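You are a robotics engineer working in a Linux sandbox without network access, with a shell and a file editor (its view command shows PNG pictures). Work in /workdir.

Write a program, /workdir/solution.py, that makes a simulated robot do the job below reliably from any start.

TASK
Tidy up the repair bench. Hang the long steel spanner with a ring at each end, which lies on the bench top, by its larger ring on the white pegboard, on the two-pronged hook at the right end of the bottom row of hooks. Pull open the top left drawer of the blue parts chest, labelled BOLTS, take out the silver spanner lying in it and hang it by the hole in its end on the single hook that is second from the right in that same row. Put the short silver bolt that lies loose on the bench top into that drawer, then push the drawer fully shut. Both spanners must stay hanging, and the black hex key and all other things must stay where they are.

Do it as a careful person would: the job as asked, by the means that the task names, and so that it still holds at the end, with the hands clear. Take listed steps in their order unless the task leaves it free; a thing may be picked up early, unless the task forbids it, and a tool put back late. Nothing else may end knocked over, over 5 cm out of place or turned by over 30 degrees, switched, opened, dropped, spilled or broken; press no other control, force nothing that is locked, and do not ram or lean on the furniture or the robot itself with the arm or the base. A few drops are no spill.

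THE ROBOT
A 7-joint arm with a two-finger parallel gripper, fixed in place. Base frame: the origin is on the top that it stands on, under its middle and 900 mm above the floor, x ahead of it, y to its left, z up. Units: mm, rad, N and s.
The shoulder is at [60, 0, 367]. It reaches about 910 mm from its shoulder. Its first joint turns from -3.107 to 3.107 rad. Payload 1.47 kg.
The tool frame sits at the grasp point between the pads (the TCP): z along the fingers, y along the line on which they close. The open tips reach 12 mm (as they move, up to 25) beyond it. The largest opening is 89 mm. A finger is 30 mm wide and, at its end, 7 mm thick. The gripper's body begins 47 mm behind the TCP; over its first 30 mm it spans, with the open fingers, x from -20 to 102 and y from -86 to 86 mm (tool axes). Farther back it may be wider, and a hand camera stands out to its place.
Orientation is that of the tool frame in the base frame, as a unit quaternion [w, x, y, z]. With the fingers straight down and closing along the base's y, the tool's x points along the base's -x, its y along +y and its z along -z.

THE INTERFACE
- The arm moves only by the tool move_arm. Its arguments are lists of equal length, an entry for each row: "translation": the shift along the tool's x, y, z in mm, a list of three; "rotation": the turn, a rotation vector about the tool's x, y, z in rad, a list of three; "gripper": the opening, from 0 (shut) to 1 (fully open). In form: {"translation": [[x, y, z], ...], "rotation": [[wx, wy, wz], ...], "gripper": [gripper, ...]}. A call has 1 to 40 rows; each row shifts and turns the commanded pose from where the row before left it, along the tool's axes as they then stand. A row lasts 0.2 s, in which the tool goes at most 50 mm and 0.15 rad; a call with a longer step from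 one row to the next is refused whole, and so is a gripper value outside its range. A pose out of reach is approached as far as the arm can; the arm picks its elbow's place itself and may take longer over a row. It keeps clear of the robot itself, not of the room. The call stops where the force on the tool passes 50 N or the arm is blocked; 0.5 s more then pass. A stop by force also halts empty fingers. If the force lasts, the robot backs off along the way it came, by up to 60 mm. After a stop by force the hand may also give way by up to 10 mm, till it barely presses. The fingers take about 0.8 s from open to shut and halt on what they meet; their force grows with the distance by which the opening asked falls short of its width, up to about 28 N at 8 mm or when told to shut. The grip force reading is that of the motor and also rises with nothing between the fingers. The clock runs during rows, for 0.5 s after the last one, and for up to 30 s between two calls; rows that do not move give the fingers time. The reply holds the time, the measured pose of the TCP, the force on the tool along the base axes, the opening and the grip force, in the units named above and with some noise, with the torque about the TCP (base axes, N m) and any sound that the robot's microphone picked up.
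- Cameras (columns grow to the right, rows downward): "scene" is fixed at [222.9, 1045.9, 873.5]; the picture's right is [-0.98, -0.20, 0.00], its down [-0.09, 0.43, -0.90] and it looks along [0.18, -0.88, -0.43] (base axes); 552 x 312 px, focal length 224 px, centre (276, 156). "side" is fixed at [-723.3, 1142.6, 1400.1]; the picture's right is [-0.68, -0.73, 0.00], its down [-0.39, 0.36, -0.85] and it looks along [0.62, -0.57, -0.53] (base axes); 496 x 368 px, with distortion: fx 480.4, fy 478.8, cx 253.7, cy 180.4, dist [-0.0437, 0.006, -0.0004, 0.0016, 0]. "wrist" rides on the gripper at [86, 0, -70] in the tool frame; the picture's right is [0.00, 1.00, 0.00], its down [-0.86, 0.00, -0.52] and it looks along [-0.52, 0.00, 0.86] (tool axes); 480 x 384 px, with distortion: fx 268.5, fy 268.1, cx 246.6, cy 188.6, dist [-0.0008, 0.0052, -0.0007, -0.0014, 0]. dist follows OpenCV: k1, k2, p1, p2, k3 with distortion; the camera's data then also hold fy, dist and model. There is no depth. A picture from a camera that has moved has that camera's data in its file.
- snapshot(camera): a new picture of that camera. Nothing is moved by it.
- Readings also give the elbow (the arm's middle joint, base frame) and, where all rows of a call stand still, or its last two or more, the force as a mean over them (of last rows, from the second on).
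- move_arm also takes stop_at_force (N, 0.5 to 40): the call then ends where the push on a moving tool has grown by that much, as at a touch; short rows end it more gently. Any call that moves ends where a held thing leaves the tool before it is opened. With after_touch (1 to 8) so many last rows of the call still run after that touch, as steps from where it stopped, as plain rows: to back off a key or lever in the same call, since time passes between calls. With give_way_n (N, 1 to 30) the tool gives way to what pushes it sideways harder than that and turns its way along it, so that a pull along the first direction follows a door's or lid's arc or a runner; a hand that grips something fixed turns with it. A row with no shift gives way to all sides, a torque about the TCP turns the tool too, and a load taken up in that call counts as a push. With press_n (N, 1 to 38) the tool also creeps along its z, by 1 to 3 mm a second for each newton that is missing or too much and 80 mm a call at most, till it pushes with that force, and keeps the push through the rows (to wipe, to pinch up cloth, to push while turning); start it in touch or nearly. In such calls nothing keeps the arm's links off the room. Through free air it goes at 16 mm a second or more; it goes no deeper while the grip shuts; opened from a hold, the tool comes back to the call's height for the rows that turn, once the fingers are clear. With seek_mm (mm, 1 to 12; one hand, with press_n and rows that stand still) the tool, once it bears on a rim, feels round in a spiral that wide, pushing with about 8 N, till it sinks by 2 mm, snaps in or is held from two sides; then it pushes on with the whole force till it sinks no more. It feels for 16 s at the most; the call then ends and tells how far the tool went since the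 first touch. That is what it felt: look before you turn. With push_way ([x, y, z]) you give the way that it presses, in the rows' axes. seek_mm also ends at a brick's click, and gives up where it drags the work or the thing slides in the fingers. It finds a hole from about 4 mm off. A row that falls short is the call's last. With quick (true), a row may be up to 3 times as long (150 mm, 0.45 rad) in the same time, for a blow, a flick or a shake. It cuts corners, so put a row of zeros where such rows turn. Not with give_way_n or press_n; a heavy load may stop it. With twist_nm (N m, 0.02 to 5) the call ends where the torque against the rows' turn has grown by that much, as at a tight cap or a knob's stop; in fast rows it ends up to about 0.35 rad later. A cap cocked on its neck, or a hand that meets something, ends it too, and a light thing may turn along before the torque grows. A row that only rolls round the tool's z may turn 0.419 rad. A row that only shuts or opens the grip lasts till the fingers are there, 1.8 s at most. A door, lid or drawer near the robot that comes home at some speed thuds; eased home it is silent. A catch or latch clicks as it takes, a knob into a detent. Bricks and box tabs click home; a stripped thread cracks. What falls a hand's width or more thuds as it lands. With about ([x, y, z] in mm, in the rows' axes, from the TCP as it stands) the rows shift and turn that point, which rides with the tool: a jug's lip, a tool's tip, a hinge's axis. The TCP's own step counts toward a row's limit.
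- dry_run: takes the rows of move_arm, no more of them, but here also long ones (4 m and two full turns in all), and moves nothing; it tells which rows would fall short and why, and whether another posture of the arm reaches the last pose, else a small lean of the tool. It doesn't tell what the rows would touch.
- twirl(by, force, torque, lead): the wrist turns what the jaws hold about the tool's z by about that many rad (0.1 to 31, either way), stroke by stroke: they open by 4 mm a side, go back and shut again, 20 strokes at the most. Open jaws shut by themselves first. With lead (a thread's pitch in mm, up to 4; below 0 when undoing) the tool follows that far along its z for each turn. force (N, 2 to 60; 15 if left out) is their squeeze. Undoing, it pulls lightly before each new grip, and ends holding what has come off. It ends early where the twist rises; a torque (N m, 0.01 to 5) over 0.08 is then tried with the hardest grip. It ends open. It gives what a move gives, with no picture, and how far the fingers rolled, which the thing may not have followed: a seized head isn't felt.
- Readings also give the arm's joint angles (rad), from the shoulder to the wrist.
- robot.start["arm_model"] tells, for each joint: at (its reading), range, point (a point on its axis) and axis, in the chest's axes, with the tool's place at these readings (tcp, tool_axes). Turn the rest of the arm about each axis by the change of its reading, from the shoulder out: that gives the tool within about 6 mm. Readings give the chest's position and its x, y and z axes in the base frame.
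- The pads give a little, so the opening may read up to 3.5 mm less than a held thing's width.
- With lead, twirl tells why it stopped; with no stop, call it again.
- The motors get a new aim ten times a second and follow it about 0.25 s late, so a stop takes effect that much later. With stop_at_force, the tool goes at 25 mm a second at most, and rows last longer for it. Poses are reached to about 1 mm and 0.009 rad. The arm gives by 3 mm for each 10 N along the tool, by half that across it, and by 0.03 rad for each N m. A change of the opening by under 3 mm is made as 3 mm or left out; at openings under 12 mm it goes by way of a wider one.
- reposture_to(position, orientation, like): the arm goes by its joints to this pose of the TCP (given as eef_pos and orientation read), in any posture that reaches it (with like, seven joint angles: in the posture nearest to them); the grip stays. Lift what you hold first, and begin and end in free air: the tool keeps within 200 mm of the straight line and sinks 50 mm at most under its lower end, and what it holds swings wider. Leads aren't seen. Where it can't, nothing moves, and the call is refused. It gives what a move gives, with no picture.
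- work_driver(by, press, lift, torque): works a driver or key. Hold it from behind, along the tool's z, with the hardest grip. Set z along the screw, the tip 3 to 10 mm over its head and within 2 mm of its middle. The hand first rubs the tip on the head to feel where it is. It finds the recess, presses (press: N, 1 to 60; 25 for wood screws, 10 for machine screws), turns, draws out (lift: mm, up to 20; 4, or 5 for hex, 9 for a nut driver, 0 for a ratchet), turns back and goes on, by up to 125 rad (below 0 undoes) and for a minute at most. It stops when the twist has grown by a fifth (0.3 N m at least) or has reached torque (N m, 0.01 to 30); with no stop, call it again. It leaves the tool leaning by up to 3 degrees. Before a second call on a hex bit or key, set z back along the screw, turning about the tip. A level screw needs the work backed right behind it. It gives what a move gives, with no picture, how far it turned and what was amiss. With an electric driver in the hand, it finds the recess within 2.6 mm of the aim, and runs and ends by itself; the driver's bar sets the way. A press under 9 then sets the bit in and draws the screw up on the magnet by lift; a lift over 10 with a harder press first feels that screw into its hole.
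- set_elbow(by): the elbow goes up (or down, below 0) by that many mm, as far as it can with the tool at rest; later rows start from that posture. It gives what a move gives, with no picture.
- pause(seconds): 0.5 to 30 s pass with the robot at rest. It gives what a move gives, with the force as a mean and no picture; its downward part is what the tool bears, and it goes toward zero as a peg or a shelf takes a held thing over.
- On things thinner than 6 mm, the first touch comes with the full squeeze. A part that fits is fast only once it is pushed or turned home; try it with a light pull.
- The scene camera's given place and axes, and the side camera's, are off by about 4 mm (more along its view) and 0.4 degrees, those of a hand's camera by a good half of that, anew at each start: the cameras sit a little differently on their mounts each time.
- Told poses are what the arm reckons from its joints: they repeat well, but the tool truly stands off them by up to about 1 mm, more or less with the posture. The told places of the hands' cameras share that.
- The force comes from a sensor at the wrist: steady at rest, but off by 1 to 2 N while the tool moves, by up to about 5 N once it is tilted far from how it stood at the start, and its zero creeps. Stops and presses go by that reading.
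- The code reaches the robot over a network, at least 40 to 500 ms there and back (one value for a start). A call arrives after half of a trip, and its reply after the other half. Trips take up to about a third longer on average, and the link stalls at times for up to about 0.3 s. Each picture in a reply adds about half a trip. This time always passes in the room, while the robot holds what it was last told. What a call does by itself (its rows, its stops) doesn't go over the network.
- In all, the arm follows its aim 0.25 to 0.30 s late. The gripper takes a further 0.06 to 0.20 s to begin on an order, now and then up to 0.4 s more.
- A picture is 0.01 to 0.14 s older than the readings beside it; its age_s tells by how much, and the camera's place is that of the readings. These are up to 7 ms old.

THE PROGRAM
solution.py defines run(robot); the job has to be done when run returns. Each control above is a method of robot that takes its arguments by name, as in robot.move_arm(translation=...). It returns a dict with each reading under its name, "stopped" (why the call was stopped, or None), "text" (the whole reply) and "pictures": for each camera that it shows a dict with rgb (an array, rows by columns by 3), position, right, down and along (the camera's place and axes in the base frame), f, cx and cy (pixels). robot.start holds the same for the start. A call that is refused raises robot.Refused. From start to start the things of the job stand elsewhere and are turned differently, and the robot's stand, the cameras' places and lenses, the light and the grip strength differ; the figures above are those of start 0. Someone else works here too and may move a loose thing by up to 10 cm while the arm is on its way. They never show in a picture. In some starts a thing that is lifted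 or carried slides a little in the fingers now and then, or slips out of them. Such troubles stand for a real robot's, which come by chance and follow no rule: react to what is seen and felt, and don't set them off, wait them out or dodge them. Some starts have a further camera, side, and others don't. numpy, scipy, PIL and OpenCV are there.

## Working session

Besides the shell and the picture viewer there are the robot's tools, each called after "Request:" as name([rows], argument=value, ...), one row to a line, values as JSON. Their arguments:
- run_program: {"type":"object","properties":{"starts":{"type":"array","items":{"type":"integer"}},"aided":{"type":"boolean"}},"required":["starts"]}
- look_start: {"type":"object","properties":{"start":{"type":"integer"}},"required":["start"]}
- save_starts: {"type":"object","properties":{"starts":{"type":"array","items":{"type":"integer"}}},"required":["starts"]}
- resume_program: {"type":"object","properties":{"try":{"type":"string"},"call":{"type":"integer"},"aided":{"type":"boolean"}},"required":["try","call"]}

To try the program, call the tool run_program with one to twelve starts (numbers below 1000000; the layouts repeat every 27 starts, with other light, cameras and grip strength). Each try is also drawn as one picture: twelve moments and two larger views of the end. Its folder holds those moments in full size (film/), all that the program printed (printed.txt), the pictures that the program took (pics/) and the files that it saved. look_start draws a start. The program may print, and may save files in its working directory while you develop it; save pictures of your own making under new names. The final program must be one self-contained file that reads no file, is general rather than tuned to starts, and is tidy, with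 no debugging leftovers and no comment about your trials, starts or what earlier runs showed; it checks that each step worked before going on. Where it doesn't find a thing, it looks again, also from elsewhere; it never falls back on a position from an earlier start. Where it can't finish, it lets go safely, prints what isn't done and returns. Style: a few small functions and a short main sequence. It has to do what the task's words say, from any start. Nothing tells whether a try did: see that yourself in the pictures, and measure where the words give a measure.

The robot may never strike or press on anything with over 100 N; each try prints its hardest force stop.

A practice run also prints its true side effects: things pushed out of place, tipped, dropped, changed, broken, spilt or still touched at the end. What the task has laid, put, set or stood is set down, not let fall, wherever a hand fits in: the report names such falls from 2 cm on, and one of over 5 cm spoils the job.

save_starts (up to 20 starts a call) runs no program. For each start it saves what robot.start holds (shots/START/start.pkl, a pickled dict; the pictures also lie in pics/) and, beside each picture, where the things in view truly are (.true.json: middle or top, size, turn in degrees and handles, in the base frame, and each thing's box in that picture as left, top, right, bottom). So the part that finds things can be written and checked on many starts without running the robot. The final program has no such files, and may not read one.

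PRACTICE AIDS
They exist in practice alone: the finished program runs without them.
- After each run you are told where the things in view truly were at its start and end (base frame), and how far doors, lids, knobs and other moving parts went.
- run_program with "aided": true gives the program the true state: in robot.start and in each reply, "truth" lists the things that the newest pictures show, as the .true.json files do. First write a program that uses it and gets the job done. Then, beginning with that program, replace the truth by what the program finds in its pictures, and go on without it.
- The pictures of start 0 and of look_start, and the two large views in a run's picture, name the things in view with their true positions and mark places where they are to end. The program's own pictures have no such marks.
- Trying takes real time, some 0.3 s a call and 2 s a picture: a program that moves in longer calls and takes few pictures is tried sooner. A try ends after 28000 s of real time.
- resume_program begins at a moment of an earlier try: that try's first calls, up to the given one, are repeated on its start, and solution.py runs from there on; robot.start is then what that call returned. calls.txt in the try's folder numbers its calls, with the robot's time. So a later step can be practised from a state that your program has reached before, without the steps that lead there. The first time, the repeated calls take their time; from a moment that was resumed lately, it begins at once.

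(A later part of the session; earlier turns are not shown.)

```bash
cd /workdir; ls runs/041_start162/pics | wc -l; grep -n "OVER_BENCH\|OVER_CHEST\|OVER_DRAWER" final.py; sed -n 975,1140p final.py
```

```text
228
981:OVER_BENCH = [((-113, -150, 0), 480, BENCH_TOP), ((-50, -320, 0), 400, BENCH_TOP), ((-60, -70, 0), 380, BENCH_TOP),
983:OVER_CHEST = [((150, 50, 358), 300, CHEST_TOP)]
984:OVER_DRAWER = [((104, -75, 278), 260, DRAWER_FLOOR), ((104, -45, 278), 290, DRAWER_FLOOR)]
1007:            look_at(bot, *OVER_BENCH[0][:2])
1360:        pick_up(bot, [BOLT, STANDING_BOLT], OVER_BENCH + OVER_DRAWER + OVER_CHEST)
1366:        look_at(bot, *OVER_DRAWER[0][:2])
1368:            search(bot, [BOLT, STANDING_BOLT], OVER_DRAWER)
1377:    look_at(bot, *OVER_BENCH[0][:2])
1416:             "hang the ring spanner": lambda: hang(bot, RING_SPANNER, DOUBLE_HOOK, OVER_BENCH + OVER_CHEST),
1419:                                                     OVER_DRAWER + OVER_CHEST + OVER_BENCH),
        return True


# ---------------------------------------------------------------- finding, taking and setting down

# Places to look from: the point looked at, the camera's distance, and the surface that is searched.
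OVER_BENCH = [((-113, -150, 0), 480, BENCH_TOP), ((-50, -320, 0), 400, BENCH_TOP), ((-60, -70, 0), 380, BENCH_TOP),
              ((-400, -130, 0), 480, BENCH_TOP), ((220, -170, 0), 420, BENCH_TOP)]
OVER_CHEST = [((150, 50, 358), 300, CHEST_TOP)]
OVER_DRAWER = [((104, -75, 278), 260, DRAWER_FLOOR), ((104, -45, 278), 290, DRAWER_FLOOR)]


def look_at(bot, point, distance):
    """Bring the hand's camera over a point, with the fingers out of its way."""
    tools = [frame(point, 0.36 * way - UP, way) for way in COMPASS]
    bot.travel([[moved(tool, -tool[:3, :3] @ ((86, 0, -70) + distance * unit((-0.38, 0, 0.92))))] for tool in tools])
    if not bot.thing and bot.opening < 80:
        bot.grip(89)


def find_bench(bot):
    """Set the robot's frame to that of the parts chest."""
    pictures = list(bot.robot.start["pictures"].values())

    def fit(origin, spread, trials):
        views = [View(picture, np.eye(4)) for picture in pictures]
        bot.origin, score = refine(views, chest_outline, origin, spread, trials)
        return score > 0.22

    for _ in range(3):
        if fit(locate_bench(pictures), (150, 45, 0, 0, 0, 0.13), 8000):
            bot.go(moved(bot.pose, IN * min(0, -60 - bot.pose[1, 3])))
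            look_at(bot, *OVER_BENCH[0][:2])
            pictures.append(bot.picture())
            if fit(bot.origin, (25, 25, 0, 0, 0, 0.07), 3000):
                return
        else:
            bot.move(moved(bot.pose, 30 * bot.pose[:3, 0]), force=5)
            pictures.append(bot.picture())
    raise Failed("the bench and the parts chest were not found")


def search(bot, things, lookouts, misses=()):
    """The first of the things that shows, where it lies, and a view of it. A closer look showed nothing at `misses`."""
    for thing, (point, distance, surface) in itertools.product(things, lookouts):
        with contextlib.suppress(Failed):
            look_at(bot, point, distance)
        view = bot.view()
        for rough, likeness in candidates(view, thing, surface, 12 if surface is BENCH_TOP else 4):
            sight = np.linspace(place(rough, thing.middle), view.eye, 100)
            if surface is BENCH_TOP and (likeness < thing.likeness or box_distance(sight, bot.boxes[1:]).min() < -5):
                continue
            for pose, score in either_way(view, thing, rough, 7):
                if score - 0.15 * sum(apart(pose, miss) < 15 for miss in misses) > 0.45:
                    return thing, pose, view
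    raise Failed(f"the {thing.name} was not found")


def head_for(bot, grips):
    """Bring the hand over the best of the grips that the arm can carry out, and return that one."""
    grips = sorted(grips, key=lambda grip: -grip.merit)
    return grips[bot.travel([[backed(g.tool, 130), g.tool, *g.onward] for g in grips], [3 * g.merit for g in grips])]


def see_again(view, thing, pose, near):
    pose, score = fit_thing(view, thing, pose, near)
    if score < 0.35:
        raise Failed(f"the {thing.name} does not show where it was")
    return pose


def straddle(bot, thing, pose, grip):
    """Bring the open fingers down beside the thing, looking on the way."""
    offset, view = np.linalg.inv(pose) @ grip.tool, bot.view()
    seen, score = either_way(view, thing, pose, 6)[0] if grip.end is None else fit_thing(view, thing, pose, 6)
    if score < 0.45 or seen[:3, 0] @ pose[:3, 0] < 0:
        raise Failed(f"the {thing.name} does not lie as it seemed to")
    bot.way_out = [backed(seen @ offset, 130)]
    bot.grip(grip.opening)
    bot.go(backed(seen @ offset, 110), backed(seen @ offset, 35), step=15, force=8)
    tool = (see_again(bot.view(), thing, seen, 4) if grip.end is None else seen) @ offset
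    if bot.touch(tool, tool[:3, 2], 4) < -4:
        raise Failed(f"a finger landed on something beside the {thing.name}")
    bot.move(moved(bot.pose, 0.9 * UP))


def close_on(bot, thing, width, held):
    opening = bot.asked
    bot.grip(0)
    if abs(bot.opening - width) > 4.5:
        bot.grip(opening)
        raise Failed(f"the fingers missed the {thing.name}")
    bot.thing, bot.held, bot.taken, bot.tried = thing, held, held, []


def plan_grips(bot, thing, pose, view):
    """The ways to take the thing, best far from those already tried, and the edge to which a spanner is to go."""
    cluttered, boxes = clutter(view, thing, pose), WALLS if on_chest(pose) else bot.boxes[1:]
    edge = CHEST_EDGE if bot.drawer > 10 or on_chest(pose) else free_edge(thing, pose, cluttered, bot.origin)
    grips = []
    for grip in drawer_grips(thing, pose) if in_drawer(pose) else open_grips(thing, pose, cluttered, bot.origin, boxes):
        merit = grip.merit - sum(max(0, 30 - np.linalg.norm((grip.tool - tool)[:2, 3])) for tool in bot.tried)
        if grip.end is None and not in_drawer(pose):
            grips.append(grip._replace(merit=merit - 35))
        if grip.end is not None or not isinstance(thing, Bolt):
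            onward = (way_to_edge(thing, np.linalg.inv(grip.tool) @ pose, grip.tool, edge) if grip.end is None
                      else [grip.end, backed(grip.end, 130)])
            path, hand = np.array([grip.tool, *onward]), hand_points(grip.width)
            if in_drawer(pose) or min(path_gap(path, hand, boxes), path_gap(bot.origin @ path, hand, STAND)) > 2:
                grips.append(grip._replace(merit=merit, onward=onward))
    return grips, edge


def pick_up(bot, things, lookouts):
    """Find one of the things and take it by its sides. A bolt in the drawer is left there; a drawer in the way is shut.

    Return the edge for a spanner, and whether the arm can go straight on to it.
    """
    misses = []
    for _ in range(8):
        thing, pose, view = search(bot, things, lookouts, misses)
        if in_drawer(pose) and isinstance(thing, Bolt):
            return None
        grips, edge = plan_grips(bot, thing, pose, view)
        try:
            grip = head_for(bot, grips)
            bot.tried.append(grip.tool)
            straddle(bot, thing, pose, grip)
        except Failed as trouble:
            print(f"Trouble: {trouble}")
            misses.append(pose)
        else:
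            if grip.end is None:
                close_on(bot, thing, grip.width, np.linalg.inv(grip.tool) @ pose)
                return edge, bool(grip.onward)
            bot.move(*sweep(bot.pose, grip), force=10 if grip.width else 20, opening=grip.width)
            bot.way_out = [backed(bot.pose, 130)]
            if grip.width:
                bot.grip(bot.opening + 5)
        bot.back_out()
        under_drawer = bot.drawer > 10 and box_distance(place(pose, thing.middle) + KNOB * UP, [OPEN_DRAWER]) < 60
        if under_drawer and len(misses) > 1:
            slide_drawer(bot, 0)
            misses = []
    raise Failed(f"the {thing.name} could not be taken")


def let_down(bot, tool):
    """Lower what the hand holds till it rests, at about that tool pose, and let it go."""
    if bot.touch(tool, tool[:3, 2], 4) < -30:
        raise Failed(f"the {bot.thing.name} met something on its way down")
    bot.release(bot.opening + 12)


def lay_at_edge(bot, edge, straight):
    """Lay the spanner down with its ring end standing out over the edge, and return its pose."""
    if not straight:
        first, *rest = way_to_edge(bot.thing, bot.held, bot.pose, edge)[-5:]
        bot.travel([[moved(first, 80 * UP), first, *rest]])
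    *path, above, away = way_to_edge(bot.thing, bot.held, bot.pose, edge)
    bot.way_out = []
    bot.go(*path, step=25)
    tool = moved(path[-1], -7 * UP)
    pose, bot.way_out = tool @ bot.held, [above, away]
    let_down(bot, tool)
    return pose
```

View /workdir/runs/041_start162/film.png

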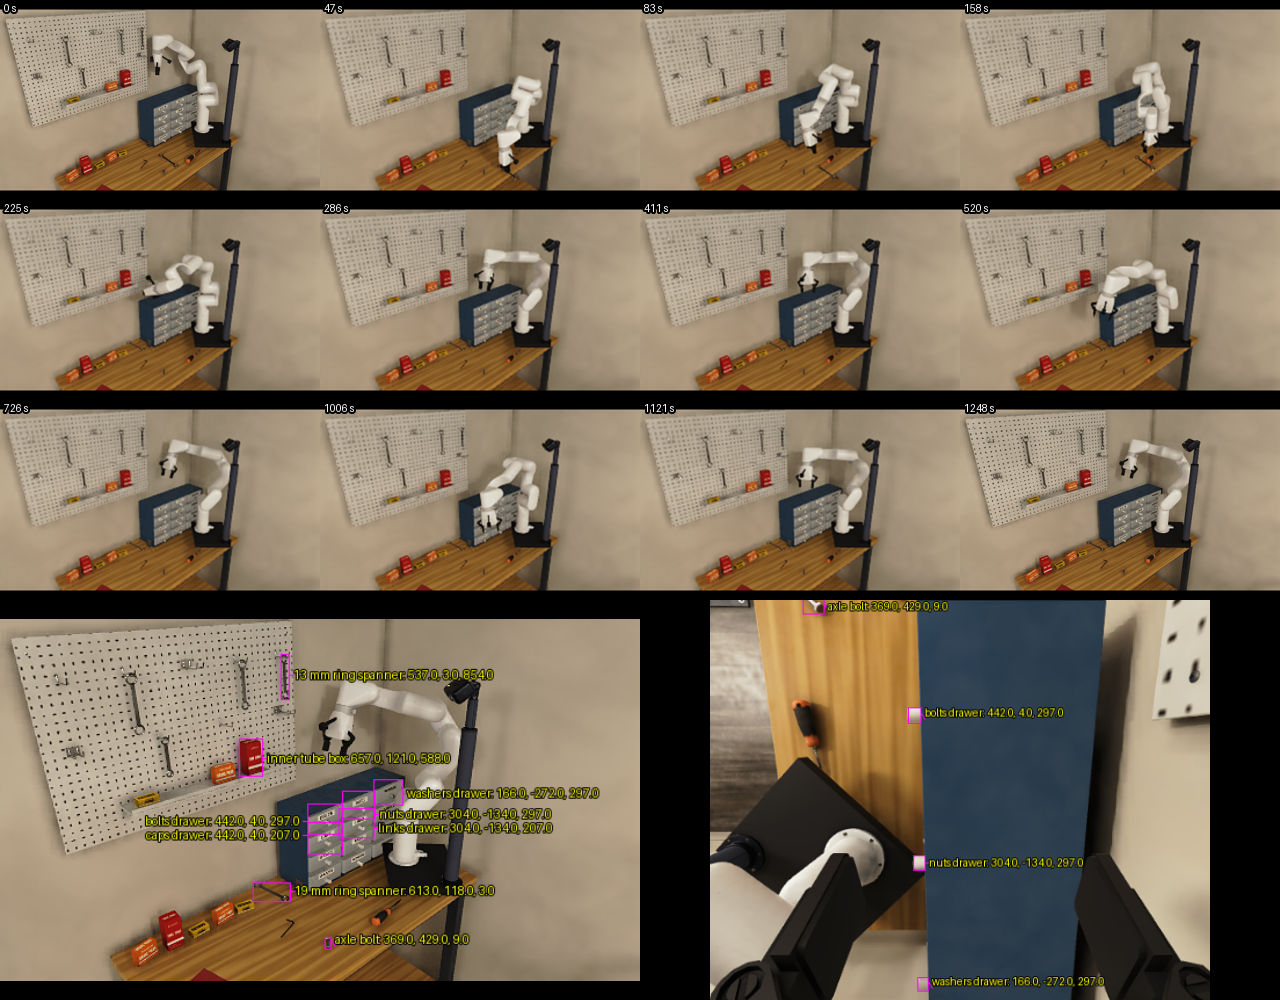

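```bash
cd /workdir; cmp solution.py dev/bak041/final.py && echo same; (timeout 200 python dev/ringcheck.py '041_*' > /tmp/ring041.txt 2>&1 &)
```

```text
same
```

Request:
run_program(starts=[167])

```text
start 167: the program ran to its end; ended at 431 s after 168 calls; force stops 0; side effects: none; picture: runs/042_start167/film.png
truly, at the start (base frame, mm): 19 mm ring spanner middle [339.0, 298.0, 3.0], turned -135.0 degrees; bottom right pegboard hook top [532.0, 8.0, 723.0], turned -135.0 degrees; bolts drawer middle [442.0, 4.0, 297.0], slid to 0.0 (shut 0.0, open 120.0); bottom third pegboard hook top [717.0, 182.0, 723.0], turned -135.0 degrees; axle bolt middle [367.0, 472.0, 9.0], turned -53.0 degrees; nuts drawer middle [304.0, -134.0, 297.0], slid to 0.0 (shut 0.0, open 120.0); 13 mm ring spanner middle [537.0, 3.0, 854.0], turned -135.0 degrees; inner tube box middle [657.0, 121.0, 588.0], turned -135.0 degrees; links drawer middle [304.0, -134.0, 207.0], slid to 0.0 (shut 0.0, open 120.0); caps drawer middle [442.0, 4.0, 207.0], slid to 0.0 (shut 0.0, open 120.0); washers drawer middle [166.0, -272.0, 297.0], slid to 0.0 (shut 0.0, open 120.0)
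truly, at the end (base frame, mm): 19 mm ring spanner middle [525.0, 2.0, 633.0], turned 47.0 degrees; bottom right pegboard hook top [532.0, 8.0, 723.0], turned -135.0 degrees; bolts drawer middle [442.0, 4.0, 297.0], slid to 0.0 (shut 0.0, open 120.0); spanner middle [703.0, 195.0, 642.0], turned 159.0 degrees; bottom third pegboard hook top [717.0, 182.0, 723.0], turned -135.0 degrees; axle bolt middle [422.0, 26.0, 289.0], turned -45.0 degrees; caps drawer middle [442.0, 4.0, 207.0], slid to 0.0 (shut 0.0, open 120.0); nuts drawer middle [304.0, -134.0, 297.0], slid to 0.0 (shut 0.0, open 120.0); links drawer middle [304.0, -134.0, 207.0], slid to 0.0 (shut 0.0, open 120.0); spokes drawer middle [442.0, 4.0, 117.0], slid to 0.0 (shut 0.0, open 120.0); pads drawer middle [304.0, -134.0, 117.0], slid to 0.0 (shut 0.0, open 120.0); stem spacer middle [421.0, 25.0, 16.0], turned -27.0 degrees; spacers drawer middle [442.0, 4.0, 28.0], slid to 0.0 (shut 0.0, open 120.0); inner tube box middle [657.0, 121.0, 588.0], turned -135.0 degrees; stem spacer middle [456.0, 60.0, 16.0], turned -60.0 degrees; stem spacer middle [385.0, -11.0, 16.0], turned -30.0 degrees
truly, parts that move: bolts drawer slides from 0 (shut) to 120 (open) mm: 0 at the start, 0 to 120 on the way, 0 at the end; nuts drawer slides from 0 (shut) to 120 (open) mm: 0 at the start, 0 to 0 on the way, 0 at the end; links drawer slides from 0 (shut) to 120 (open) mm: 0 at the start, 0 to 0 on the way, 0 at the end; caps drawer slides from 0 (shut) to 120 (open) mm: 0 at the start, 0 to 0 on the way, 0 at the end; washers drawer slides from 0 (shut) to 120 (open) mm: 0 at the start, 0 to 0 on the way, 0 at the end; spokes drawer slides from 0 (shut) to 120 (open) mm: 0 at the start, 0 to 0 on the way, 0 at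 the end; spacers drawer slides from 0 (shut) to 120 (open) mm: 0 at the start, 0 to 0 on the way, 0 at the end; pads drawer slides from 0 (shut) to 120 (open) mm: 0 at the start, 0 to 0 on the way, 0 at the end
The bench is tidy.
```

```bash
cat /tmp/ring041.txt | cut -c1-200 | head -30; cd /workdir; cmp solution.py dev/bak041/final.py && echo same; grep -n "open(\|pickle\|truth" solution.py | head
```

```text
041_start157 | 017: s0.78 rim 17.7 | 062: s0.56 rim 19.3 | 101: s0.58 rim 17.9 | 119: s0.59 rim 18.9
041_start158 | 015: s0.72 rim 20.4 | 032: s0.73 rim 20.4 | 048: s0.58 rim 19.4
041_start159 | 035: s0.59 rim 19.5
041_start160 | 016: s0.66 rim 19.8 | 032: s0.61 rim 18.4
041_start161 | 035: s0.65 rim 18.7 | 073: s0.65 rim 18.6
041_start162 | 015: s0.77 rim 20.0 | 031: s0.69 rim 18.4 | 070: s0.81 rim 20.5 | 087: s0.66 rim 19.2
041_start163 | 037: s0.60 rim 19.8
041_start164 | 016: s0.69 rim 20.7 | 029: s0.68 rim 17.4 | 048: s0.56 rim 18.3
041_start165 | 015: s0.50 rim 19.6 | 031: s0.64 rim 18.4
041_start166 | 015: s0.65 rim 13.6 | 036: s0.63 rim 18.4
same
721:def way_into_open(thing, pose, cluttered, boxes):
748:    return grips + roomy(clear(drags(thing, pose, way_into_open(thing, pose, cluttered, boxes))), boxes, 3, 40)
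```

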